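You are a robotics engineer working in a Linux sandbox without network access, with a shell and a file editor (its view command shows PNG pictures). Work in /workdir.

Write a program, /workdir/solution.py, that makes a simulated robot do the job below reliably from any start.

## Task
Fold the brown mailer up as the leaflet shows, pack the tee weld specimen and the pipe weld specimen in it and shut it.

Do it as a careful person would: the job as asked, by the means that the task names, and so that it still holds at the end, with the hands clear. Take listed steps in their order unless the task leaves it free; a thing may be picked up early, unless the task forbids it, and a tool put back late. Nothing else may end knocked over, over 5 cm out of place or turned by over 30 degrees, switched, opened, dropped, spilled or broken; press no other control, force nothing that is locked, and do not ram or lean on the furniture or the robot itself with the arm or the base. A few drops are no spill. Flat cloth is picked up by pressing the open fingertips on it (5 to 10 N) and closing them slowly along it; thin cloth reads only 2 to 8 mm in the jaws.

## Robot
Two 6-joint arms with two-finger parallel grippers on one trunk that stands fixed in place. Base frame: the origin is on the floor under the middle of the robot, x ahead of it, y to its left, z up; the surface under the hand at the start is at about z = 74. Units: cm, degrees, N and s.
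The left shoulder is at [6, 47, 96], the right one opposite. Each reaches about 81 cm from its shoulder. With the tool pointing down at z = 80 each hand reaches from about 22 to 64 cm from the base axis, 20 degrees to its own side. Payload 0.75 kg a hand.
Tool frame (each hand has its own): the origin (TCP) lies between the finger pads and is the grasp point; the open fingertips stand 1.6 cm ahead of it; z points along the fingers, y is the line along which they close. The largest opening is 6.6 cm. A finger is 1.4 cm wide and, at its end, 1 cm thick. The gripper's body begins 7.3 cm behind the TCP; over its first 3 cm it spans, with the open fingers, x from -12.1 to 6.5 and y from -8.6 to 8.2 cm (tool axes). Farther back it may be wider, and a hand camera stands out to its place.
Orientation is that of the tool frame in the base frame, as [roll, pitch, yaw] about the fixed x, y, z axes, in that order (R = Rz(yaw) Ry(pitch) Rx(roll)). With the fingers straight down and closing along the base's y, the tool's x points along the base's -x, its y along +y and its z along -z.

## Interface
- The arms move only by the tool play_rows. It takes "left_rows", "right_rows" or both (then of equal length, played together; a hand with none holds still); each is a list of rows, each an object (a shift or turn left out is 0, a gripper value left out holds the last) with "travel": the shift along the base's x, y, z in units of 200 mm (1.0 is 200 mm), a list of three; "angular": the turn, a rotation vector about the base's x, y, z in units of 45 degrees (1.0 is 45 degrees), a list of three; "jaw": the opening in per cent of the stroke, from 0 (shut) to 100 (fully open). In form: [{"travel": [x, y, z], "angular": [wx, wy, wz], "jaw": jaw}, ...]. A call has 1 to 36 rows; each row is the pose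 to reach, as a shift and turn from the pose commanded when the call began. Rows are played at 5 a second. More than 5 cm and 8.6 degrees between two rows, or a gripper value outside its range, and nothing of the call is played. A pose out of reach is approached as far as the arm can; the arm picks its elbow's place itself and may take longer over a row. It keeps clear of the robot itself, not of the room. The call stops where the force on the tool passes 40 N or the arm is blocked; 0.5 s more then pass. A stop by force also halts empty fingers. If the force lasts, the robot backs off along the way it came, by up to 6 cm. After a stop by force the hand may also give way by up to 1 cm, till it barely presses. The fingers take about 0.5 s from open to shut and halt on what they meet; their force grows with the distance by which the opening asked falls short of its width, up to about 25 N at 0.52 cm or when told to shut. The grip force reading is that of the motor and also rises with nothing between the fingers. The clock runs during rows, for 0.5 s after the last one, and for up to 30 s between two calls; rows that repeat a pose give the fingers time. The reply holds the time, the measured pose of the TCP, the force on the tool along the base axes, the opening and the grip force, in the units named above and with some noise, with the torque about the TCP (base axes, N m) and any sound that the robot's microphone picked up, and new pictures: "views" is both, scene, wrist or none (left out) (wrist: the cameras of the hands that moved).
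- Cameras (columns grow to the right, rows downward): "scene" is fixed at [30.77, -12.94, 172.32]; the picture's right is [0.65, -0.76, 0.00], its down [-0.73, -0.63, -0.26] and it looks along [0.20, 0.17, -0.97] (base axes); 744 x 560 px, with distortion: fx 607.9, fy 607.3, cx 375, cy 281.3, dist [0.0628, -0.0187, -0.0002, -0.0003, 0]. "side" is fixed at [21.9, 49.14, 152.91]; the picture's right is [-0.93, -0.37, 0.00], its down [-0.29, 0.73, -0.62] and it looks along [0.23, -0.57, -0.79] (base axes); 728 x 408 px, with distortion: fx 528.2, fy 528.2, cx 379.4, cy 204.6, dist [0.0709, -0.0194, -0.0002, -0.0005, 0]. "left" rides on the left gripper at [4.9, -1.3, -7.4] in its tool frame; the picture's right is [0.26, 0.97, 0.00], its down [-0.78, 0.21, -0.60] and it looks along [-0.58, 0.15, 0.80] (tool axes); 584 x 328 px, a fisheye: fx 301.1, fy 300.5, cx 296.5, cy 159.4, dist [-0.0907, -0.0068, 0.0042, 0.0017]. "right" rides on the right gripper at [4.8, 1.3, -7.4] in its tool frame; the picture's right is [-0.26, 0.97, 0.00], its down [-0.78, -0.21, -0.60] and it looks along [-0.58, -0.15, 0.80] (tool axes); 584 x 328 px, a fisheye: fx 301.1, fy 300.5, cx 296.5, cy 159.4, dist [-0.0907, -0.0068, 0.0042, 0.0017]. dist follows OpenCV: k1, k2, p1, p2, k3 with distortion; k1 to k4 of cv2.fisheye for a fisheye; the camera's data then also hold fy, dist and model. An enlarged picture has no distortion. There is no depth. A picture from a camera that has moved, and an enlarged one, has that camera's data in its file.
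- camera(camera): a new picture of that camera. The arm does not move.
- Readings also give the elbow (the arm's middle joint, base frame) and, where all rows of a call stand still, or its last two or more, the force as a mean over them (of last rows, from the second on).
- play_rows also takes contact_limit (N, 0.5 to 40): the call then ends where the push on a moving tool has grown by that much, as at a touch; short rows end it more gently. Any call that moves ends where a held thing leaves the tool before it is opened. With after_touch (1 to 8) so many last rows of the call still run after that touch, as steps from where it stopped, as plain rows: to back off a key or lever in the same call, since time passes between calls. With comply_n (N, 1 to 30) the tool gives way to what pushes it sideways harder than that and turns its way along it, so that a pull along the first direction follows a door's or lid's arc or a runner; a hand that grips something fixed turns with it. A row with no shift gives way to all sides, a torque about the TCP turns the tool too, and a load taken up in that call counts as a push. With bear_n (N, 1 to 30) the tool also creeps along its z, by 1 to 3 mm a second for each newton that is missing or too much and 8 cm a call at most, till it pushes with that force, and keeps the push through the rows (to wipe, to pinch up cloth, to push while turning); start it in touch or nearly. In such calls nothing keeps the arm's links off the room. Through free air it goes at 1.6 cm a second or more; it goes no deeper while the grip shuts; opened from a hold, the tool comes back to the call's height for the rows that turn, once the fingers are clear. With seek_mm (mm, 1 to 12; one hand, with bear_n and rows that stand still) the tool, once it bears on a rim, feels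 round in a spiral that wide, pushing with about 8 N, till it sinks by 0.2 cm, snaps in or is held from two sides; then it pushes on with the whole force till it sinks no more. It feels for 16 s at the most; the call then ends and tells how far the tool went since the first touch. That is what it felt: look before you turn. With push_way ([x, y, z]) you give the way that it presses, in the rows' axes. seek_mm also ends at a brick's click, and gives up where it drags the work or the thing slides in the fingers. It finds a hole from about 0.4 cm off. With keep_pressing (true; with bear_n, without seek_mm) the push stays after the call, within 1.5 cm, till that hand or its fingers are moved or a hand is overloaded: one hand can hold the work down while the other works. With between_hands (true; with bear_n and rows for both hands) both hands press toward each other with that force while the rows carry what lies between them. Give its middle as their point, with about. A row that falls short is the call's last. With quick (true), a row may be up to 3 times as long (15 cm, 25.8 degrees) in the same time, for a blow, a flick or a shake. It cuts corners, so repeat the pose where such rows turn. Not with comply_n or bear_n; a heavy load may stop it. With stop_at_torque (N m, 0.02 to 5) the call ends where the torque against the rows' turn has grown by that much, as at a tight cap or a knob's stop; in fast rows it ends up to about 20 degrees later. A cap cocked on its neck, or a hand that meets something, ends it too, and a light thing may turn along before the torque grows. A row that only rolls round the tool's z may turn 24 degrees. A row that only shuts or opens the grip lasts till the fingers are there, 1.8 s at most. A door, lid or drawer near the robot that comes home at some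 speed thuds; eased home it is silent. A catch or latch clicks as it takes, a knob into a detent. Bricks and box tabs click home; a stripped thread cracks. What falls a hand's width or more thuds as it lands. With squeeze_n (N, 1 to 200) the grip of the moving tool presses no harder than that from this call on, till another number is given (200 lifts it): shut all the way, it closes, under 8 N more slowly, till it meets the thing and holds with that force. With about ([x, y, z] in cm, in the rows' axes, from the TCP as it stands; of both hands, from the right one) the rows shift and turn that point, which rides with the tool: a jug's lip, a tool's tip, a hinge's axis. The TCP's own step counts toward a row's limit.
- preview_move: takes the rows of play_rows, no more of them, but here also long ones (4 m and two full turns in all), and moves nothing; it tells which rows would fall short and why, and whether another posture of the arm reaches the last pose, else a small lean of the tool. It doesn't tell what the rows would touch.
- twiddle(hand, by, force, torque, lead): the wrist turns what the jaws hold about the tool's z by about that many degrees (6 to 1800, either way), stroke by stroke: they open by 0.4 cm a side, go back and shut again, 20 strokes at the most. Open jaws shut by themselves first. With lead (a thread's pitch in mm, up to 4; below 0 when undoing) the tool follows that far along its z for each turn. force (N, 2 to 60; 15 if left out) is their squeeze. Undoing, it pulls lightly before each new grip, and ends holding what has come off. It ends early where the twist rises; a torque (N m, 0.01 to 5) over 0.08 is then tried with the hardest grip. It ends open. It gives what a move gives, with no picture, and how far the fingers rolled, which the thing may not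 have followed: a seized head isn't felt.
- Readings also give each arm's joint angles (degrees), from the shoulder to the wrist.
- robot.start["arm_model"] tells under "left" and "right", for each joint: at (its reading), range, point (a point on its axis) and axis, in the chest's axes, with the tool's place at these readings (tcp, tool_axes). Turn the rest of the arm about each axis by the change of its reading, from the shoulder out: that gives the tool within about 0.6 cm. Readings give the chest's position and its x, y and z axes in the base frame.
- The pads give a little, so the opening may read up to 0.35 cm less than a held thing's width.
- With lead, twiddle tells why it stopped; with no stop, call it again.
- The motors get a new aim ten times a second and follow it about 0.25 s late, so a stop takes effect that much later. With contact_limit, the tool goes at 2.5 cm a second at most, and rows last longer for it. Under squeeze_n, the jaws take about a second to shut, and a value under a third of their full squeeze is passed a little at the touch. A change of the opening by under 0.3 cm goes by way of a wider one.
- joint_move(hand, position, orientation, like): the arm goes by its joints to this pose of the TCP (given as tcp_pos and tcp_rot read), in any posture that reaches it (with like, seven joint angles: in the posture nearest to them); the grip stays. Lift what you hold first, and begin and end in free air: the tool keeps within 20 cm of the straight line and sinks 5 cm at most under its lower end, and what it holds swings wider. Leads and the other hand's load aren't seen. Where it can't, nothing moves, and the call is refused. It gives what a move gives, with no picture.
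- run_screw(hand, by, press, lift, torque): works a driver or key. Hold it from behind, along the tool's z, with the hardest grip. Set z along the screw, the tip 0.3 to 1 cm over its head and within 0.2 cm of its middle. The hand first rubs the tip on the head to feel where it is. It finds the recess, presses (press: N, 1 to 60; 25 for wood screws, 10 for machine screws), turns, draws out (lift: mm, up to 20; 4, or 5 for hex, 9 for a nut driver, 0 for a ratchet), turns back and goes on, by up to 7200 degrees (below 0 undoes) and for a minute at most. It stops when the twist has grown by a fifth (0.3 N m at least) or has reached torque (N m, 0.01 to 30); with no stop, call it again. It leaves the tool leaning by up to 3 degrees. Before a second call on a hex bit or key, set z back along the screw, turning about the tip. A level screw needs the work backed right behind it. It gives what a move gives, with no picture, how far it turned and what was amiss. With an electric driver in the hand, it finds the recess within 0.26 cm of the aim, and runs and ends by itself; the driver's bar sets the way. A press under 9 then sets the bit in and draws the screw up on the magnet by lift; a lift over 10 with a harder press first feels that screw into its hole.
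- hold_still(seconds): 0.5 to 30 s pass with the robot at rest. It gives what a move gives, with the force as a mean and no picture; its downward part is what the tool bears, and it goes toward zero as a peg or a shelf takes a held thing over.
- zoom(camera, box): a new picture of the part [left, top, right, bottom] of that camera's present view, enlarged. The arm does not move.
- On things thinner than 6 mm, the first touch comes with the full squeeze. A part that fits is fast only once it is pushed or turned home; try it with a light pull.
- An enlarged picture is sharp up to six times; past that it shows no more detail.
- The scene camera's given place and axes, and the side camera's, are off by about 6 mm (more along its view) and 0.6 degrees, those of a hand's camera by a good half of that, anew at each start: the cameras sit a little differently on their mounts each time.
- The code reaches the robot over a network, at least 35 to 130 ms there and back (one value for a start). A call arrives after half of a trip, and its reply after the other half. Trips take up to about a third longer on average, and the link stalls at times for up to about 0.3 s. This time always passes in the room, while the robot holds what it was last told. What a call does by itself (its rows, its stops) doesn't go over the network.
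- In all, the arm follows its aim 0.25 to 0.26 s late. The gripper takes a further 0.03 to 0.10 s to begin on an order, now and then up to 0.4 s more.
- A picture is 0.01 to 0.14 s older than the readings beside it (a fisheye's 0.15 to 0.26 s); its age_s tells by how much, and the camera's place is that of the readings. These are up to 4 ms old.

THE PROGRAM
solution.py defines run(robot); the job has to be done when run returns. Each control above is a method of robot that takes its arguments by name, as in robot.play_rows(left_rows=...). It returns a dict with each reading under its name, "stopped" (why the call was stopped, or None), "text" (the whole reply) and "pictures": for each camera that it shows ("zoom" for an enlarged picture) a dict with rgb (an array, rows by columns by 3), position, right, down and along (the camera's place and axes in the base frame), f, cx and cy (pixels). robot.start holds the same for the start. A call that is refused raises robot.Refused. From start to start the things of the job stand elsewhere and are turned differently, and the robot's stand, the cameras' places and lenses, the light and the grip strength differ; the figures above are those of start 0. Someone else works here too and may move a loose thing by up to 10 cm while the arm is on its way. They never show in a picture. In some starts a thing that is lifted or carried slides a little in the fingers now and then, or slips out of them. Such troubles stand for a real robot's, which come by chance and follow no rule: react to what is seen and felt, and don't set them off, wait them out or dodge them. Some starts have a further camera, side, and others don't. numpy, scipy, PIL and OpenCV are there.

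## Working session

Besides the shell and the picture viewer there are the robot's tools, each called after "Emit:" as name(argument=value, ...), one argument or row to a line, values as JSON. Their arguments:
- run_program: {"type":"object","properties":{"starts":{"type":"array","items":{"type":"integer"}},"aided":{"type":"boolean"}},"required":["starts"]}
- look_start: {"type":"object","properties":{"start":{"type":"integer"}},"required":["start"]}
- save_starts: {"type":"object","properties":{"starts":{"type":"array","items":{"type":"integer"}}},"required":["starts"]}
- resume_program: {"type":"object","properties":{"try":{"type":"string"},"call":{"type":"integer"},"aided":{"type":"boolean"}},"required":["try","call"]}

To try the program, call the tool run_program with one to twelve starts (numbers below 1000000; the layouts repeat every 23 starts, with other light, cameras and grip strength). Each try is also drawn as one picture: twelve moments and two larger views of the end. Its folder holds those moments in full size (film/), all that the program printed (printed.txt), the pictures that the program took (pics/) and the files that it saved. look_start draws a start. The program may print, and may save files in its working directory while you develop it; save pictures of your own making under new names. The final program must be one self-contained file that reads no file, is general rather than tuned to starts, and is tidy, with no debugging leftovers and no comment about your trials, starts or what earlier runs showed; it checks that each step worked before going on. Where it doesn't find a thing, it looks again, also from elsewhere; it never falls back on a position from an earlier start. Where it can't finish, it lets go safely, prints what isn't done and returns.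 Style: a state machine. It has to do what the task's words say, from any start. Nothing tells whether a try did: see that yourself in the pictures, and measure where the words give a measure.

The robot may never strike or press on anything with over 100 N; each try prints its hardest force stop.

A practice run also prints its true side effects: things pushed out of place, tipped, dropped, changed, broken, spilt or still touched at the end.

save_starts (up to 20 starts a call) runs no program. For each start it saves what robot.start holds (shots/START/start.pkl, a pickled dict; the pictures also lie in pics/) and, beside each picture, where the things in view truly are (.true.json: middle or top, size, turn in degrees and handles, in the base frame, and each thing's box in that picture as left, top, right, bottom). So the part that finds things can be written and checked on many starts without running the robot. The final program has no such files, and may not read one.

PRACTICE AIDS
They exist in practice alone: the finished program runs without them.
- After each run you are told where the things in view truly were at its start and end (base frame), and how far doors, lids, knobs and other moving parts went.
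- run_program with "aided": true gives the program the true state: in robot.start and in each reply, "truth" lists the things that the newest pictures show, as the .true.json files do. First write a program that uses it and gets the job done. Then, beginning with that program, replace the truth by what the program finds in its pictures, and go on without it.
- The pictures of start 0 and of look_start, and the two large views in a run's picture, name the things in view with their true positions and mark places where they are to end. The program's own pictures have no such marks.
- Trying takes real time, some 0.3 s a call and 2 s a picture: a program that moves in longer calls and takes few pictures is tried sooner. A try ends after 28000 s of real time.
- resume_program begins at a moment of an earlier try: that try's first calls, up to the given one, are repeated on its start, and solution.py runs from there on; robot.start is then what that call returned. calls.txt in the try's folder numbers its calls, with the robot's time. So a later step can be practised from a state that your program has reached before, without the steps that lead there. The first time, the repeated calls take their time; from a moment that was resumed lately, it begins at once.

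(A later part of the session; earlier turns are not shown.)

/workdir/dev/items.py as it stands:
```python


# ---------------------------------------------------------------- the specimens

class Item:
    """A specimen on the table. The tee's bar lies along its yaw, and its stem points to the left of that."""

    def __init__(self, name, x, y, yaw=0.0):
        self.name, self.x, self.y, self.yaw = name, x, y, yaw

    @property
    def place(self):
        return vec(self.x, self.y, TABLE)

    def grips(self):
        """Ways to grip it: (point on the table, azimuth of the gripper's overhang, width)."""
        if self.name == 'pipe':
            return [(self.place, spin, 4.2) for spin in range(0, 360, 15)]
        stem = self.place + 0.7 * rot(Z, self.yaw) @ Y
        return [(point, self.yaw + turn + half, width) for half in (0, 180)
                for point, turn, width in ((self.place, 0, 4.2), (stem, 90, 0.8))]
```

```bash
cd /workdir; cat src/geo.py src/arm.py
```

```text
"""Folds the brown mailer, packs the two weld specimens in it and shuts it."""
import copy
import re
from collections import Counter, namedtuple
from functools import partial

import cv2
import numpy as np
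from scipy.optimize import least_squares
from scipy.spatial import cKDTree
from scipy.spatial.transform import Rotation

HANDS = ('left', 'right')
TABLE = 74.0
EYE = np.eye(3)
X, Y, Z = EYE


# ---------------------------------------------------------------- geometry

def vec(*a):
    return np.array(a, float)


def unit(v):
    v = np.asarray(v, float)
    return v / np.linalg.norm(v)


def rot(axis, degrees):
    """Rotation about a unit axis."""
    x, y, z = axis
    K = np.array([[0, -z, y], [z, 0, -x], [-y, x, 0]])
    a = np.radians(degrees)
    return EYE + np.sin(a) * K + (1 - np.cos(a)) * (K @ K)


def rot_of(v):
    return Rotation.from_rotvec(v).as_matrix()


def rotvec(R):
    return Rotation.from_matrix(R).as_rotvec()


def from_euler(angles):
    return Rotation.from_euler('xyz', angles, degrees=True).as_matrix()


def sind(a):
    return np.sin(np.radians(a))


def cosd(a):
    return np.cos(np.radians(a))


def wrap(a):
    return (a + 180.0) % 360.0 - 180.0


def span(a, b, step=8):
    """Even steps from a to b, without a itself."""
    return np.linspace(a, b, 1 + max(1, int(np.ceil(abs(b - a) / step))))[1:]


class View:
    """A picture with its camera; the pose (position, axes) may be corrected."""

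    def __init__(self, picture):
        self.rgb = picture['rgb']
        self.h, self.w = self.rgb.shape[:2]
        self.position = vec(*picture['position'])
        axes = np.array([picture['right'], picture['down'], picture['along']], float).T
        u, _, vt = np.linalg.svd(axes)
        self.axes = u @ vt
        self.f = vec(picture['f'], picture.get('fy') or picture['f'])
        self.c = vec(picture['cx'], picture['cy'])
        self.fisheye = picture.get('model') == 'fisheye'
        self.dist = picture.get('dist')

    def pixels(self, d):
        """Pixels of points given in the camera's axes."""
        k = self.dist
        if self.fisheye:
            r = np.maximum(np.hypot(d[..., 0], d[..., 1]), 1e-9)
            t = np.minimum(np.arctan2(r, d[..., 2]), 1.7)
            t2 = t * t
            s = t * (1 + t2 * (k[0] + t2 * (k[1] + t2 * (k[2] + t2 * k[3])))) / r
        else:
            s = 1 / np.maximum(d[..., 2], 0.5)
            if k is not None:
                r2 = np.minimum((d[..., 0] ** 2 + d[..., 1] ** 2) * s * s, 1.5)
                s = s * (1 + r2 * (k[0] + r2 * (k[1] + r2 * k[4])))
        return self.c + self.f * d[..., :2] * s[..., None]

    def project(self, points):
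        return self.pixels((np.asarray(points, float) - self.position) @ self.axes)

    def rays(self, pixels):
        """Unit directions, in the base frame, of the rays through pixels."""
        m = (np.asarray(pixels, float) - self.c) / self.f
        rd = np.maximum(np.linalg.norm(m, axis=-1), 1e-9)
        k, r = self.dist, rd
        for _ in range(8 if k is not None else 0):
            r2 = r * r
            last = r2 * (k[2] + r2 * k[3]) if self.fisheye else r2 * k[4]
            r = rd / (1 + r2 * (k[0] + r2 * (k[1] + last)))
        t = r if self.fisheye else np.arctan(r)
        d = np.concatenate([m * (np.sin(t) / rd)[..., None], np.cos(t)[..., None]], -1)
        return d @ self.axes.T

    def on_plane(self, pixels, z):
        d = self.rays(pixels)
        return self.position + d * ((z - self.position[2]) / np.minimum(d[..., 2], -1e-3))[..., None]

    def inside(self, pixels, margin=0):
        return ((pixels[..., 0] >= margin) & (pixels[..., 0] <= self.w - 1 - margin)
                & (pixels[..., 1] >= margin) & (pixels[..., 1] <= self.h - 1 - margin))


def sample(image, pixels):
    p = np.asarray(pixels, np.float32)
    flat = p.reshape(-1, p.shape[-2], 2) if p.ndim > 2 else p[None]
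    out = cv2.remap(image, flat[..., 0], flat[..., 1], cv2.INTER_LINEAR, borderMode=cv2.BORDER_REPLICATE)
    return out.reshape(p.shape[:-1] + image.shape[2:])


# ---------------------------------------------------------------- the mailer's blank
# Box frame: origin on the table under the floor's middle, x along the floor's long side, y toward the lid.

CARD = 0.3
HALF_X, HALF_Y, WALL = 9.34, 5.14, 5.9
EAR_X, WING_X, WING = 9.0, 8.21, 4.94
SIDES = (('R', 1), ('L', -1))


def sided(s, *names):
    return [name + ('R' if s > 0 else 'L') for name in names]


def make_panels():
    """name -> (parent, hinge point, hinge axis, outline); a positive angle folds up and inward."""
    def both(half):
        return half + [(-x, y) for x, y in half[::-1]]

    def arc(cx, cy, r, a0, a1, n):
        return [(cx + r * cosd(a), cy + r * sind(a)) for a in np.linspace(a0, a1, n)]

    panels = {
        'floor': (None, None, None, both([(9.34, -5.14), (9.34, 5.14)])),
        'front': ('floor', (0, -5.14), -X, [(-9.0, -5.14), (-9.0, -11.0)] + arc(0, -11.0, 1.1, 180, 0, 5)
                  + [(9.0, -11.0), (9.0, -5.14)]),
        'back': ('floor', (0, 5.14), X, both([(9.0, 5.14), (9.0, 11.04)])),
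        'lid': ('back', (0, 11.04), X, both([(8.21, 11.04), (8.21, 21.0)])),
        'tuck': ('lid', (0, 21.0), X, both([(7.74, 21.0)] + arc(5.54, 23.97, 2.2, 0, 90, 4))),
    }
    ear = [(9.0, 5.47), (13.3, 5.47), (13.72, 5.9), (13.72, 9.22), (11.25, 10.66), (9.0, 10.83)]
    wing = [(8.21, 11.33), (9.05, 11.43), (9.87, 11.78), (10.5, 12.2), (11.6, 13.25), (12.42, 14.3),
            (13.15, 15.52), (13.15, 18.48), (8.21, 20.33)]
    inner = [(15.89, -4.83), (21.6, -4.53), (21.6, -1.0), (21.9, -0.75), (21.9, 0.75), (21.6, 1.0),
             (21.6, 4.53), (15.89, 4.83)]
    for name, s in SIDES:
        def side(parent, x, outline, flip=1):
            return parent, (s * x, 0), -s * Y, [(s * a, flip * b) for a, b in outline][::s * flip]
        panels['fear' + name] = side('front', 9.0, ear, -1)
        panels['bear' + name] = side('back', 9.0, ear)
        panels['wing' + name] = side('lid', 8.21, wing)
        panels['outer' + name] = side('floor', 9.34, [(9.34, -5.28), (15.23, -5.28), (15.23, 5.28), (9.34, 5.28)])
        panels['top' + name] = side('outer' + name, 15.23, [(15.23, -4.87), (15.89, -4.87), (15.89, 4.87), (15.23, 4.87)])
        panels['inner' + name] = side('top' + name, 15.89, inner)
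    return panels


PANELS = make_panels()
NAMES = list(PANELS)
MID = CARD / 2


def placements(angles):
    """name -> (R, t) that take a panel's flat coordinates to the box frame."""
    out = {}
    for name, (parent, point, axis, _) in PANELS.items():
        if parent is None:
            out[name] = (EYE, vec(0, 0, MID))
            continue
        Rp, tp = out[parent]
        R = rot(axis, angles.get(name, 0.0))
        p = vec(*point, 0)
        out[name] = (Rp @ R, tp + Rp @ (p - R @ p))
    return out


def edge_points(outline, spacing):
    """Points along an outline with their outward normals."""
    points, normals = [], []
    poly = np.array(outline, float)
    for a, b in zip(poly, np.roll(poly, -1, 0)):
        length = np.linalg.norm(b - a)
        n = max(1, int(round(length / spacing)))
        d = (b - a) / length
        for f in (np.arange(n) + 0.5) / n:
            points.append([*(a + (b - a) * f), 0])
            normals.append([d[1], -d[0], 0])
    return np.array(points), np.array(normals)


def within(outline, points):
    """Which of the plane's points lie inside an outline."""
    a = np.array(outline, float)
    b = np.roll(a, -1, 0)
    x, y = points[:, :1], points[:, 1:2]
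    crosses = (a[:, 1] > y) != (b[:, 1] > y)
    at = a[:, 0] + (y - a[:, 1]) * (b[:, 0] - a[:, 0]) / np.where(b[:, 1] == a[:, 1], 1e-9, b[:, 1] - a[:, 1])
    return (crosses & (x < at)).sum(1) % 2 == 1


def flat_rim(spacing):
    """The flat blank's outer edge: points and normals."""
    parts = [edge_points(p[3], spacing) for p in PANELS.values()]
    points, normals = (np.concatenate(a) for a in zip(*parts))
    free = np.ones(len(points), bool)
    for panel in PANELS.values():
        for d in (0.1, 0.5, 0.9):
            free &= ~within(panel[3], points + d * normals)
    return points[free], normals[free]


# ---------------------------------------------------------------- arms
# A hand's pose is (tip, R): the point between the fingers' ends and the tool's axes, both as they truly are.

JOINTS = [0, 1, 3, 4, 5, 6]
HOME = vec(55, 20, 75, 0, 85, 55)
TIP = 1.6
OPEN = 6.6
DOWN = np.diag([-1.0, 1.0, -1.0])


class Trouble(Exception):
    """A step could not be carried out as planned."""


class Arm:
    """Kinematics of one arm, with the errors of its readings and of its servos."""

    def __init__(self, name, start):
        self.name = name
        self.side = 1 if name == 'left' else -1
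        model = start['arm_model'][name]
        origin, axes = vec(*start['chest position']), np.array(start['chest axes'], float).T
        self.axes = np.array([unit(axes @ model['axis'][j]) for j in JOINTS])
        self.points = np.array([origin + axes @ model['point'][j] for j in JOINTS])
        self.q0 = vec(*model['at'])[JOINTS]
        self.low, self.high = np.array(model['range'], float)[JOINTS].T
        u, _, vt = np.linalg.svd(axes @ np.array(model['tool_axes'], float).T)
        self.R0 = u @ vt
        self.tip0 = origin + axes @ model['tcp'] + TIP * self.R0[:, 2]
        self.offset = np.zeros(6)                   # true minus read joint angles
        self.mount = np.zeros(6)                    # error of the hand camera's place, tool axes
        self.way = np.zeros(6)                      # the way each joint last turned
        self.trim = np.zeros(6)                     # what the servo model leaves over, here and now
        self.jaw = OPEN
        self.take(start)
        self.order = self.read
        self.rest_here()

    def take(self, reply):
        R = from_euler(reply[self.name + '_tcp_rot'])
        self.read = (vec(*reply[self.name + '_tcp_pos']) + TIP * R[:, 2], R)
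        self.q = vec(*reply[self.name + '_joint angles'])[JOINTS]
        self.gap = reply[self.name + '_finger_gap']

    def rest_here(self):
        self.aim_q = self.q + self.offset
        self.aim = self.pose()

    def chain(self, q):
        """Tip, tool axes, and each joint's axis and a point on it."""
        R, t = EYE, np.zeros(3)
        axes, points = np.empty((6, 3)), np.empty((6, 3))
        for j in range(6):
            axes[j], points[j] = R @ self.axes[j], R @ self.points[j] + t
            R = R @ rot(self.axes[j], q[j] - self.q0[j])
            t = points[j] - R @ self.points[j]
        return R @ self.tip0 + t, R @ self.R0, axes, points

    def correction(self, q, offset):
        """The rigid move (R, t) that takes a read place of the hand to the true one."""
        p0, R0 = self.chain(q)[:2]
        p1, R1 = self.chain(q + offset)[:2]
        D = R1 @ R0.T
        return D, p1 - D @ p0

    def pose(self):
        D, t = self.correction(self.q, self.offset)
        return D @ self.read[0] + t, D @ self.read[1]

    def solve(self, tip, R, seed=None, margin=1.0):
        """True joint angles for a pose, or None where it is out of reach."""
        q = (self.aim_q if seed is None else seed).copy()
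        for _ in range(40):
            p, Rq, axes, points = self.chain(q)
            error = np.r_[tip - p, 15 * rotvec(R @ Rq.T)]
            if np.abs(error).max() < 0.003:
                if seed is HOME:
                    q[3:] = wrap(q[3:] if q[4] > 0 else q[3:] * (1, -1, 1) + (180, 0, 180))
                    return self.solve(tip, R, q, margin)
                read = q - self.offset
                ok = np.all(read > self.low + margin) and np.all(read < self.high - margin) and read[2] > 20
                return q if ok else None
            J = np.r_[np.cross(axes, p - points).T, 15 * axes.T]
            step = np.degrees(np.linalg.solve(J.T @ J + 0.05 * np.eye(6), J.T @ error))
            q += step * min(1, 20 / np.abs(step).max())
        return None

    def weight(self, q):
        """Rough torque of the arm's own weight about each joint, N m."""
        p, R, axes, points = self.chain(q)
        masses = ((0.8, (points[1] + points[2]) / 2, 1), (0.45, (points[2] + points[3]) / 2, 2),
                  (0.4, (points[3] + points[4]) / 2, 3), (0.7, p + R @ vec(-1, 0, -11.6), 5))
        torque = np.zeros(6)
        for m, centre, last in masses:
            n = last + 1
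            torque[:n] += (axes[:n] * np.cross(centre - points[:n], -0.098 * m * Z)).sum(1)
        return torque

    def order_for(self, q, way):
        """The pose to command so that the joints truly come to rest at q."""
        load = self.weight(q)
        sag = vec(0, 0.43, 0, 0, 0, 0) + vec(0, 0.09, 0.17, 0.15, 0.3, 0) * load
        friction = vec(0.1, 0.03, 0, 0.05, 0.1, 0.12) + vec(0, 0.1, 0.11, 0.2, 0.2, 0) * np.abs(load)
        return self.chain(q - self.offset - sag + friction * way + self.trim)[:2]

    def error(self):
        return self.pose()[0] - self.aim[0]

    def between(self, a, b, f):
        """The stop a share f along a leg: the tip goes straight and the wrist's joints turn evenly."""
        tip, jaw, q = (a[i] + f * (b[i] - a[i]) for i in (0, 2, 3))
        for _ in range(12):
            p, R, axes, points = self.chain(q)
            error = tip - p
            if np.abs(error).max() < 0.003:
                return tip, R, jaw, q
            q[:3] += np.clip(np.degrees(np.linalg.solve(np.cross(axes[:3], p - points[:3]).T, error)), -10, 10)
        raise Trouble('the %s hand cannot pass %s' % (self.name, np.round(tip, 1)))


class Body:
    """Both arms and the cameras."""

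    def __init__(self, robot):
        self.robot = robot
        self.reply = robot.start
        self.arms = {h: Arm(h, robot.start) for h in HANDS}
        self.left, self.right = self.arms['left'], self.arms['right']
        self.clicks = 0

    def take(self, reply):
        self.reply = reply
        self.clicks += 'click' in reply['text']
        for arm in self.arms.values():
            arm.take(reply)
        return reply

    def send(self, arm, q):
        """Sends an arm to joint angles; this also fixes the commanded pose anew."""
        arm.trim[:] = 0
        p, R = arm.order = arm.order_for(q, arm.way)
        arm.aim_q, arm.aim = q, arm.chain(q)[:2]
        self.take(self.robot.joint_move(
            hand=arm.name, position=(p - TIP * R[:, 2]).tolist(), like=np.insert(q - arm.offset, 2, 0).tolist(),
            orientation=Rotation.from_matrix(R).as_euler('xyz', degrees=True).tolist()))

    def recover(self, arm):
        """After a stop, tells an arm to stay where it is."""
        arm.way = np.zeros(6)
        try:
            self.send(arm, arm.q + arm.offset)
        except self.robot.Refused:
            arm.order = arm.read
            arm.rest_here()

    def jump(self, arm, tip, R):
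        """Goes by the joints to a pose in free air."""
        q = arm.solve(tip, R, HOME)
        if q is None:
            raise Trouble('the %s hand cannot reach its place' % arm.name)
        arm.way = np.sign(q - arm.aim_q)
        self.send(arm, q)
        if self.reply['stopped']:
            self.recover(arm)
            raise Trouble('the %s arm was stopped on its way' % arm.name)

    def plan(self, paths, speed=None):
        """The stops (tip, R, jaw, joints) along waypoints (tip, R, jaw), in which None keeps the last value.

        paths: arm -> waypoints. Without a speed it is a move through free air, on which the wrist may unwind.
        """
        keys = {}
        for arm, path in paths.items():
            keys[arm] = [(*arm.aim, arm.jaw, arm.aim_q)]
            for point in path:
                last = keys[arm][-1]
                tip, R, jaw = (old if new is None else new for new, old in zip((*point, None, None), last[:3]))
                q = arm.solve(tip, R, last[3] if speed else HOME)
                if q is None:
                    raise Trouble('the %s hand cannot reach %s' % (arm.name, np.round(tip, 1)))
                keys[arm].append((tip, R, jaw, q))
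        speed = speed or 16.0
        stops = {arm: [] for arm in keys}
        for i in range(1, max(len(k) for k in keys.values())):
            ends = {arm: [k[min(j, len(k) - 1)] for j in (i - 1, i)] for arm, k in keys.items()}
            need = 1
            for arm, (a, b) in ends.items():
                axes = [arm.chain(a[3] + f * (b[3] - a[3]))[1] for f in np.linspace(0, 1, 7)]
                turn = 6 * max(np.degrees(np.linalg.norm(rotvec(B @ A.T))) for A, B in zip(axes, axes[1:]))
                need = max(need, np.linalg.norm(b[0] - a[0]) / (speed / 5), abs(b[2] - a[2]) / (speed / 4),
                           turn / min(speed / 2, 7.0), np.abs(b[3] - a[3]).max() / 9)
            n = int(np.ceil(need - 1e-6))
            for arm, (a, b) in ends.items():
                stops[arm] += [arm.between(a, b, (k + 1) / n) for k in range(n)]
        return stops

    def move(self, paths, speed=None, hold=0, **options):
        return self.follow(self.plan(paths, speed), hold, **options)

    def go(self, arm, *path, **options):
        return self.move({arm: path}, **options)

    def follow(self, stops, hold=0, **options):
        steps, count = {}, max(map(len, stops.values())) + hold
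        for arm, row in stops.items():
            if np.linalg.norm(row[-1][0] - arm.aim[0]) > 12:
                arm.trim[:] = 0
            way, turned, steps[arm] = arm.way, arm.aim_q, []
            for tip, R, jaw, q in row + row[-1:] * (count - len(row)):
                moved = np.abs(q - turned) > 0.05
                way, turned = np.where(moved, np.sign(q - turned), way), np.where(moved, q, turned)
                steps[arm].append((arm.order_for(q, way), jaw, (tip, R), q, way))
        return self.play(steps, **options)

    def creep(self, arm, shift, rows):
        """Shifts a hand slowly and evenly, taking up the joints' friction on the way."""
        (tip, R), q0, way0 = arm.aim, arm.aim_q, arm.way
        q = arm.solve(tip + shift, R)
        if q is None:
            raise Trouble('the %s hand cannot reach %s' % (arm.name, np.round(tip + shift, 1)))
        way = np.where(np.abs(q - q0) > 0.05, np.sign(q - q0), way0)
        return self.play({arm: [(arm.order_for(q0 + f * (q - q0), way0 + f * (way - way0)), arm.jaw,
                                 (tip + f * shift, R), q0 + f * (q - q0), way) for f in np.linspace(0, 1, rows + 1)[1:]]})

    def play(self, steps, carrying=False, **options):
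        """Plays the steps. Card that slides in the fingers stops a call; that matters only when carrying."""
        count, done, slips = len(next(iter(steps.values()))), 0, 0
        while done < count:
            size = int(np.ceil((count - done) / np.ceil((count - done) / 36)))
            rows = {}
            for arm, part in steps.items():
                p0, R0 = arm.order
                rows[arm.name + '_rows'] = [
                    dict(travel=((p - TIP * R[:, 2] - p0 + TIP * R0[:, 2]) / 20).tolist(),
                         angular=(np.degrees(rotvec(R @ R0.T)) / 45).tolist(),
                         jaw=float(np.clip(100 * jaw / OPEN, 0, 100))) for (p, R), jaw, *_ in part[done:done + size]]
            reply = self.take(self.robot.play_rows(**rows, **options))
            stopped = reply['stopped']
            row = re.search(r'row (\d+)', stopped or '')
            done += min(int(row.group(1)), size) if row else size
            for arm, part in steps.items():
                arm.order, arm.jaw, arm.aim, arm.aim_q, arm.way = part[done - 1]
            if stopped or 'out of reach' in reply['text']:
                for arm in steps:
                    self.recover(arm)
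                slips += 1
                if carrying or slips > 4 or 'left the tool' not in (stopped or ''):
                    raise Trouble(stopped or 'a pose was out of reach')
                done -= 1
        return self.reply

    def settle(self, *arms, within=0.12):
        """In free air, corrects what the servos fall short of their aim."""
        self.wait()
        for _ in range(3):
            steps = {}
            for arm in arms:
                q = arm.solve(*arm.pose(), margin=-5)
                if q is None or np.linalg.norm(arm.error()) < within:
                    continue
                short = np.clip(arm.aim_q - q, -0.7, 0.7)
                short[np.abs(short) < 0.06] = 0
                arm.trim += 0.8 * short
                way = np.where(short != 0, np.sign(short), arm.way)
                steps[arm] = [(arm.order_for(arm.aim_q, way), arm.jaw, arm.aim, arm.aim_q, way)] * 3
            if not steps:
                break
            self.play(steps)

    def wait(self, seconds=0.5):
        self.take(self.robot.hold_still(seconds=seconds))

    def picture(self, camera):
        return self.robot.camera(camera=camera)['pictures'][camera]
```

```bash
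cd /workdir; cat src/see.py src/cali.py src/room.py src/items.py
```

```text
# ---------------------------------------------------------------- seeing the flat blank

def colours(view):
    """Adds to a view how brown and how bright each pixel is, the table being white."""
    image = cv2.GaussianBlur(view.rgb.astype(np.float32), (0, 0), 0.7)
    small = image[::4, ::4].reshape(-1, 3)
    small = small[(small.max(1) < 252) & (small.min(1) > 20)]
    blue = small[:, 2]
    white = np.median(small[blue >= np.percentile(blue, 88)], 0)
    image = image / white
    view.light = image.mean(2)
    view.brown = (image[..., 0] - image[..., 2]) / (image[..., 0] + image[..., 2] + 0.25)
    card = view.brown[view.brown > 0.1]
    view.brown /= np.median(card) if len(card) > 300 else 0.22
    return view


class Box:
    """The mailer's place on the table and the angle of each crease."""

    def __init__(self, x, y, yaw, angles=None):
        self.x, self.y, self.yaw = x, y, yaw
        self.angles = dict.fromkeys(NAMES[1:], 0.0) if angles is None else dict(angles)

    def bent(self, angles):
        return Box(self.x, self.y, self.yaw, {**self.angles, **angles})

    def toward(self, other, share):
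        """The mailer a share of the way to another's place."""
        x, y, _ = self.origin + share * (other.origin - self.origin)
        return Box(x, y, self.yaw + share * wrap(other.yaw - self.yaw), self.angles)

    def near(self, other, along_x, along_y, degrees):
        return abs(self.x - other.x) < along_x and abs(self.y - other.y) < along_y and abs(wrap(self.yaw - other.yaw)) < degrees

    @property
    def R(self):
        return rot(Z, self.yaw)

    @property
    def origin(self):
        return vec(self.x, self.y, TABLE)

    def world(self, *p):
        return self.origin + np.asarray(p[0] if len(p) == 1 else p, float) @ self.R.T

    def local(self, p):
        return (p - self.origin) @ self.R


def table_grid(step, x=(0, 90), y=(-60, 60)):
    xs, ys = np.arange(*x, step), np.arange(*y, step)
    return np.stack(np.broadcast_arrays(xs[:, None], ys[None], TABLE), -1)


def find_blank(view, yaws=range(-180, 180, 3)):
    """The flat blank's best place in a view, and the share of it that was seen."""
    step, half = 0.6, 48
    grid = table_grid(step, (-10, 95), (-65, 65))
    pixels = view.project(grid)
    seen = view.inside(pixels) & ((grid - view.position) @ view.axes[:, 2] > 1)
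    card = (seen & (sample(view.brown, pixels) > 0.55)).astype(np.float32)
    table = (seen & (card == 0) & (sample(view.light, pixels) > 0.55)).astype(np.float32)
    best = (-np.inf, None)
    for yaw in yaws:
        shape = np.zeros((2 * half + 1,) * 2, np.uint8)
        for panel in PANELS.values():
            corners = np.array(panel[3]) @ rot(Z, yaw)[:2, :2].T / step + half
            cv2.fillPoly(shape, [np.round(corners[:, ::-1] * 8).astype(np.int32)], 1, shift=3)
        ring = (cv2.dilate(shape, np.ones((7, 7), np.uint8)) - shape).astype(np.float32)
        shape = shape.astype(np.float32)
        score = (cv2.matchTemplate(card, shape - ring, cv2.TM_CCORR) - cv2.matchTemplate(table, shape, cv2.TM_CCORR))
        i, j = np.unravel_index(score.argmax(), score.shape)
        best = max(best, (score[i, j] / shape.sum(), (*grid[i + half, j + half, :2], yaw)))
    return Box(*best[1]), best[0]


RIM = flat_rim(0.45)


def image_normals(view, points, tangents, outward):
    pixels = view.project(points)
    t = view.project(points + 0.1 * tangents) - pixels
    n = np.c_[t[:, 1], -t[:, 0]] / np.maximum(np.linalg.norm(t, axis=1), 1e-6)[:, None]
    flip = ((view.project(points + 0.1 * outward) - pixels) * n).sum(1) < 0
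    return pixels, np.where(flip[:, None], -n, n)


def find_rim(view, pixels, normals, reach):
    """Along each normal, the step from card to table: its distance and whether it is clear."""
    s = np.arange(-reach - 4, reach + 4.01, 0.5)
    line = pixels[:, None] + s[None, :, None] * normals[:, None]
    brown = sample(view.brown, line)
    card = np.clip(brown, 0, 1)
    table = np.clip((sample(view.light, line) - 0.4) / 0.2, 0, 1) * (1 - card)

    def mean(a, lo, hi):
        c = np.cumsum(np.pad(a, ((0, 0), (1, 0))), 1)
        i = np.arange(8, len(s) - 8)
        return (c[:, i + hi] - c[:, i + lo]) / (hi - lo)

    clear = np.minimum(mean(card, -8, -3), mean(table, 3, 8))
    score = clear + 0.5 * (mean(card, -3, 0) - mean(card, 1, 4)) - 0.1 * np.abs(s[8:-8]) / reach
    i = score.argmax(1)
    window = np.take_along_axis(brown, (i + 8)[:, None] + np.arange(-5, 6), 1)
    share = np.clip((window - window[:, -1:]) / np.maximum(window[:, :1] - window[:, -1:], 1e-3), 0, 1)
    ok = (clear[np.arange(len(i)), i] > 0.55) & view.inside(pixels, 5)
    return s[8:-8][i] + 0.5 * (share.sum(1) - 5.5), ok


def pixel_slopes(view, points, normals):
    """Pixels along each normal per cm that the point moves along x, y and z."""
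    here = view.project(points)
    return np.stack([((view.project(points + 0.01 * e) - here) * normals).sum(1) * 100 for e in EYE], 1)


def locate_camera(view, box, reaches=(24, 16, 10, 6, 4, 3, 3)):
    """Moves the view's camera so that the flat blank fits; returns what that tells (information matrix)."""
    points, outward = box.world(RIM[0] + 0.1 * Z), RIM[1] @ box.R.T
    tangents = np.cross(Z, outward)
    for reach in reaches:
        pixels, normals = image_normals(view, points, tangents, outward)
        distance, ok = find_rim(view, pixels, normals, reach)
        if ok.sum() < 50:
            return None
        slopes = pixel_slopes(view, points[ok], normals[ok])
        J = -np.c_[slopes, np.cross(points[ok] - view.position, slopes)]
        span = np.linalg.norm(view.position - box.origin)
        damping = np.diag([1, 1, 1, span ** 2, span ** 2, span ** 2]) * (reach / span) ** 2
        step, scale = np.zeros(6), max(0.5, reach / 4)
        for _ in range(6):
            w = 1 / (1 + ((distance[ok] - J @ step) / scale) ** 2)
            information = J.T @ (w[:, None] * J)
            step = np.linalg.solve(information + damping, J.T @ (w * distance[ok]))
        view.position, view.axes = view.position + step[:3], rot_of(step[3:]) @ view.axes
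    view.misfit = np.median(np.abs(distance[ok] - J @ step))
    view.count = ok.sum()
    return information / 2.0 ** 2 if view.misfit < 0.6 else None


# ---------------------------------------------------------------- calibration of the arms on the flat blank


def tool(spin, tilt=0.0, toward=0.0):
    """Tool axes: the gripper's overhang points to the azimuth spin, the fingers lean by tilt toward an azimuth."""
    return rot(vec(sind(toward), -cosd(toward), 0), tilt) @ rot(Z, spin) @ DOWN


class Shot:
    """A hand camera's picture together with the arm's readings."""

    def __init__(self, arm, picture):
        self.arm, self.q, self.R = arm, arm.q.copy(), arm.read[1]
        self.view = colours(View(picture))
        self.read = (self.view.position.copy(), self.view.axes.copy())
        self.view.position, self.view.axes = self.camera(arm.offset, arm.mount)

    def camera(self, offset, mount):
        D, t = self.arm.correction(self.q, offset)
        position = self.read[0] + self.R @ mount[:3]
        return D @ position + t, D @ rot_of(self.R @ np.radians(mount[3:])) @ self.read[1]

    def measure(self, box):
        """Finds where the camera truly was against the flat blank."""
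        view = self.view
        seen, share = find_blank(view, box.yaw + np.arange(-9, 10, 3))
        if share < 0.15 or np.linalg.norm(seen.origin - box.origin) > 9:
            return False
        D = box.R @ seen.R.T
        view.position, view.axes = box.origin + D @ (view.position - seen.origin), D @ view.axes
        information = locate_camera(view, box)
        if information is None:
            return False
        _, _, axes, points = self.arm.chain(self.q)
        play = np.r_[np.cross(axes, view.position - points).T, axes.T] * np.radians([.08, .08, .1, .2, .2, .25])
        spread = np.linalg.inv(information + 1e-3 * np.eye(6)) + play @ play.T
        self.whiten = np.linalg.inv(np.linalg.cholesky(spread))
        self.against = (box.local(view.position), box.R.T @ view.axes)
        return True

    def misfit(self, offset, mount, box):
        position, axes = self.camera(offset, mount)
        return self.whiten @ np.r_[box.world(self.against[0]) - position, rotvec(box.R @ self.against[1] @ axes.T)]


def fit_arms(arms, box, shots):
    """Fits the joints' offsets, the cameras' mounts and the blank's place to the shots."""
    spread = np.array(([1.0, 1.5, 1.5, 2.0, 2.5, 2.5] + [0.3] * 6) * 2 + [5, 5, 5])
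    prior = np.r_[np.zeros(24), box.x, box.y, box.yaw]

    def residuals(x):
        out, place = [(x - prior) / spread], Box(*x[24:])
        for shot in shots:
            i = 12 * arms.index(shot.arm)
            r = shot.misfit(x[i:i + 6], x[i + 6:i + 12], place)
            out.append(r / (1 + r @ r / 25) ** 0.25)
        return np.concatenate(out)

    x = least_squares(residuals, prior, x_scale=spread, ftol=1e-4, max_nfev=25).x
    for i, arm in enumerate(arms):
        arm.aim_q = arm.aim_q + x[12 * i:12 * i + 6] - arm.offset
        arm.offset, arm.mount = x[12 * i:12 * i + 6], x[12 * i + 6:12 * i + 12]
        arm.aim = arm.chain(arm.aim_q)[:2]
    return Box(*x[24:])


# ---------------------------------------------------------------- room to move in

def gripper_blocks(jaw):
    """The gripper as blocks in its own axes, from the tip: their middles and half sizes."""
    half = jaw / 2
    bounds = np.array([(-0.9, 0.9, half + 1.2, -3.2, 0), (-1.8, 1.8, half + 2.2, -6, -3.2), (-2.8, 2.8, half + 3.2, -8.9, -6),
                       (-2.8, 2.8, 8.6, -11.5, -8.9), (-3.6, 6.5, 2.6, -11.5, -8.9), (-12.1, 0, 2.4, -15, -8.9),
                       (-3.5, 3.5, 3.5, -24, -11.5)])
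    low, high = np.c_[bounds[:, 0], -bounds[:, 2], bounds[:, 3]], bounds[:, [1, 2, 4]]
    return (low + high) / 2, (high - low) / 2


LATTICE = np.array([(x, y, z) for x in (-1, 0, 1) for y in np.linspace(-1, 1, 5) for z in (-1, 0, 1)])


def gripper_points(tip, R, jaw):
    middles, halves = gripper_blocks(jaw)
    return tip + (middles[:, None] + halves[:, None] * LATTICE).reshape(-1, 3) @ R.T


def room_around(tip, R, jaw, points):
    """The gripper's distance from the points, from the robot's trunk and, but for its fingers, from the table."""
    middles, halves = gripper_blocks(jaw)
    own = gripper_points(tip, R, jaw)
    room = min(own[2 * len(LATTICE):, 2].min() - TABLE, np.maximum(own[:, 0] - 16, own[:, 2] - 83).min() - 1.5)
    local = (points - tip) @ R
    local = local[np.abs(local - (0, 0, -10)).max(1) < 20]
    return min(room, (np.abs(local[:, None] - middles) - halves).max(2).min(initial=9))


def face_points(outline, spacing=1.5):
    grid = np.mgrid[-21:22:spacing, -12:27:spacing, 0:1].reshape(3, -1).T
    return np.r_[grid[within(outline, grid)], edge_points(outline, 1.0)[0]]


FACES = {name: face_points(panel[3]) for name, panel in PANELS.items()}


def card_points(box):
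    places = placements(box.angles)
    return box.world(np.concatenate([FACES[name] @ R.T + t for name, (R, t) in places.items()]))


def clearance(R, jaw):
    """How far the lowest corner of the fingers lies under their middle."""
    return abs(R[2, 1]) * (1.0 + jaw / 2) + abs(R[2, 0]) * 0.7


def against(point, normal, R):
    """The pose in which the shut fingers' end touches a face at a point."""
    n = np.abs(normal @ R)
    return point + normal * (0.7 * n[0] + n[1] + CARD / 2), R, 0.0


# ---------------------------------------------------------------- the specimens and the table

class Item:
    """A specimen that lies flat. The tee's bar lies along its yaw, and its stem points to the left of that."""

    def __init__(self, name, x, y, yaw=0.0):
        self.name, self.x, self.y, self.yaw = name, x, y, yaw

    @property
    def place(self):
        return vec(self.x, self.y, TABLE)

    def grips(self):
        """Ways to grip it: (point on the table, azimuth of the gripper's overhang, width)."""
        if self.name == 'pipe':
            return [(self.place, spin, 4.2) for spin in range(0, 360, 15)]
        stem = self.place + 0.5 * rot(Z, self.yaw) @ Y
        return [(point, self.yaw + turn + half, width) for half in (0, 180)
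                for point, turn, width in ((self.place, 0, 4.2), (stem, 90, 0.8))]


def gaps(points, others):
    """Each point's distance, seen from above, from the nearest of the others."""
    if not len(others):
        return np.full(len(points), np.inf)
    return cKDTree(np.asarray(others)[:, :2]).query(np.asarray(points)[:, :2])[0]


class Table:
    """Where the table is bare, where the leaflet's pictures are, and where the mailer is to be worked on."""

    def __init__(self, view, box):
        grid = table_grid(1.0, (10, 85), (-60, 60)).reshape(-1, 3)
        pixels = view.project(grid)
        seen, blank = view.inside(pixels), gaps(grid, card_points(box)) < 1.6
        brown, light = sample(view.brown, pixels), sample(view.light, pixels)
        around = np.median(light[seen & ~blank & (gaps(grid, card_points(box)) < 5)])
        self.leaflet = grid[seen & (brown > 0.6) & (gaps(grid, card_points(box)) > 3) & (grid[:, 0] > box.x)]
        bare = blank | (seen & (light > 0.8 * around))
        self.bare, self.barred = grid[bare], grid[~bare]
        self.flat = min((Box(x, y, SQUARE) for x in np.arange(29.5, 35.1, 0.5) for y in range(-6, 7, 2)), key=self.drawbacks)
        self.work = Box(37.0, self.flat.y, SQUARE)

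    def drawbacks(self, flat):
        """Of a place for the flat blank: it must lie on the table and clear of the leaflet."""
        borne = np.r_[flat.world([(x, y, 0) for x in (-14, 14) for y in (-3, 0, 3)]),
                      Box(37.0, flat.y, SQUARE).world([(-19, y, 0) for y in (-6, 0, 6)])]
        crowded = max(4.5 - gaps(flat.world(RIM[0]), self.leaflet).min(), 0)
        return 5 * crowded + (gaps(borne, self.bare) > 0.8).sum() + 0.1 * abs(flat.y) + 0.2 * (35 - flat.x)

    def in_use(self, box):
        """Points over which the mailer or the fingers will pass."""
        places = [box.toward(self.flat, f) for f in np.linspace(0, 1, 9)] + [self.work]
        reach = [(s * x, y, 0) for s in (1, -1) for x in (12, 16, 20, 24, 27) for y in (-7, 0, 7) if x < 21 or y == 0]
        return np.concatenate([card_points(Box(b.x, b.y, b.yaw)) for b in places]
                              + [self.work.world(reach), self.flat.world(reach + [(15, 16.7, 0)])])
```

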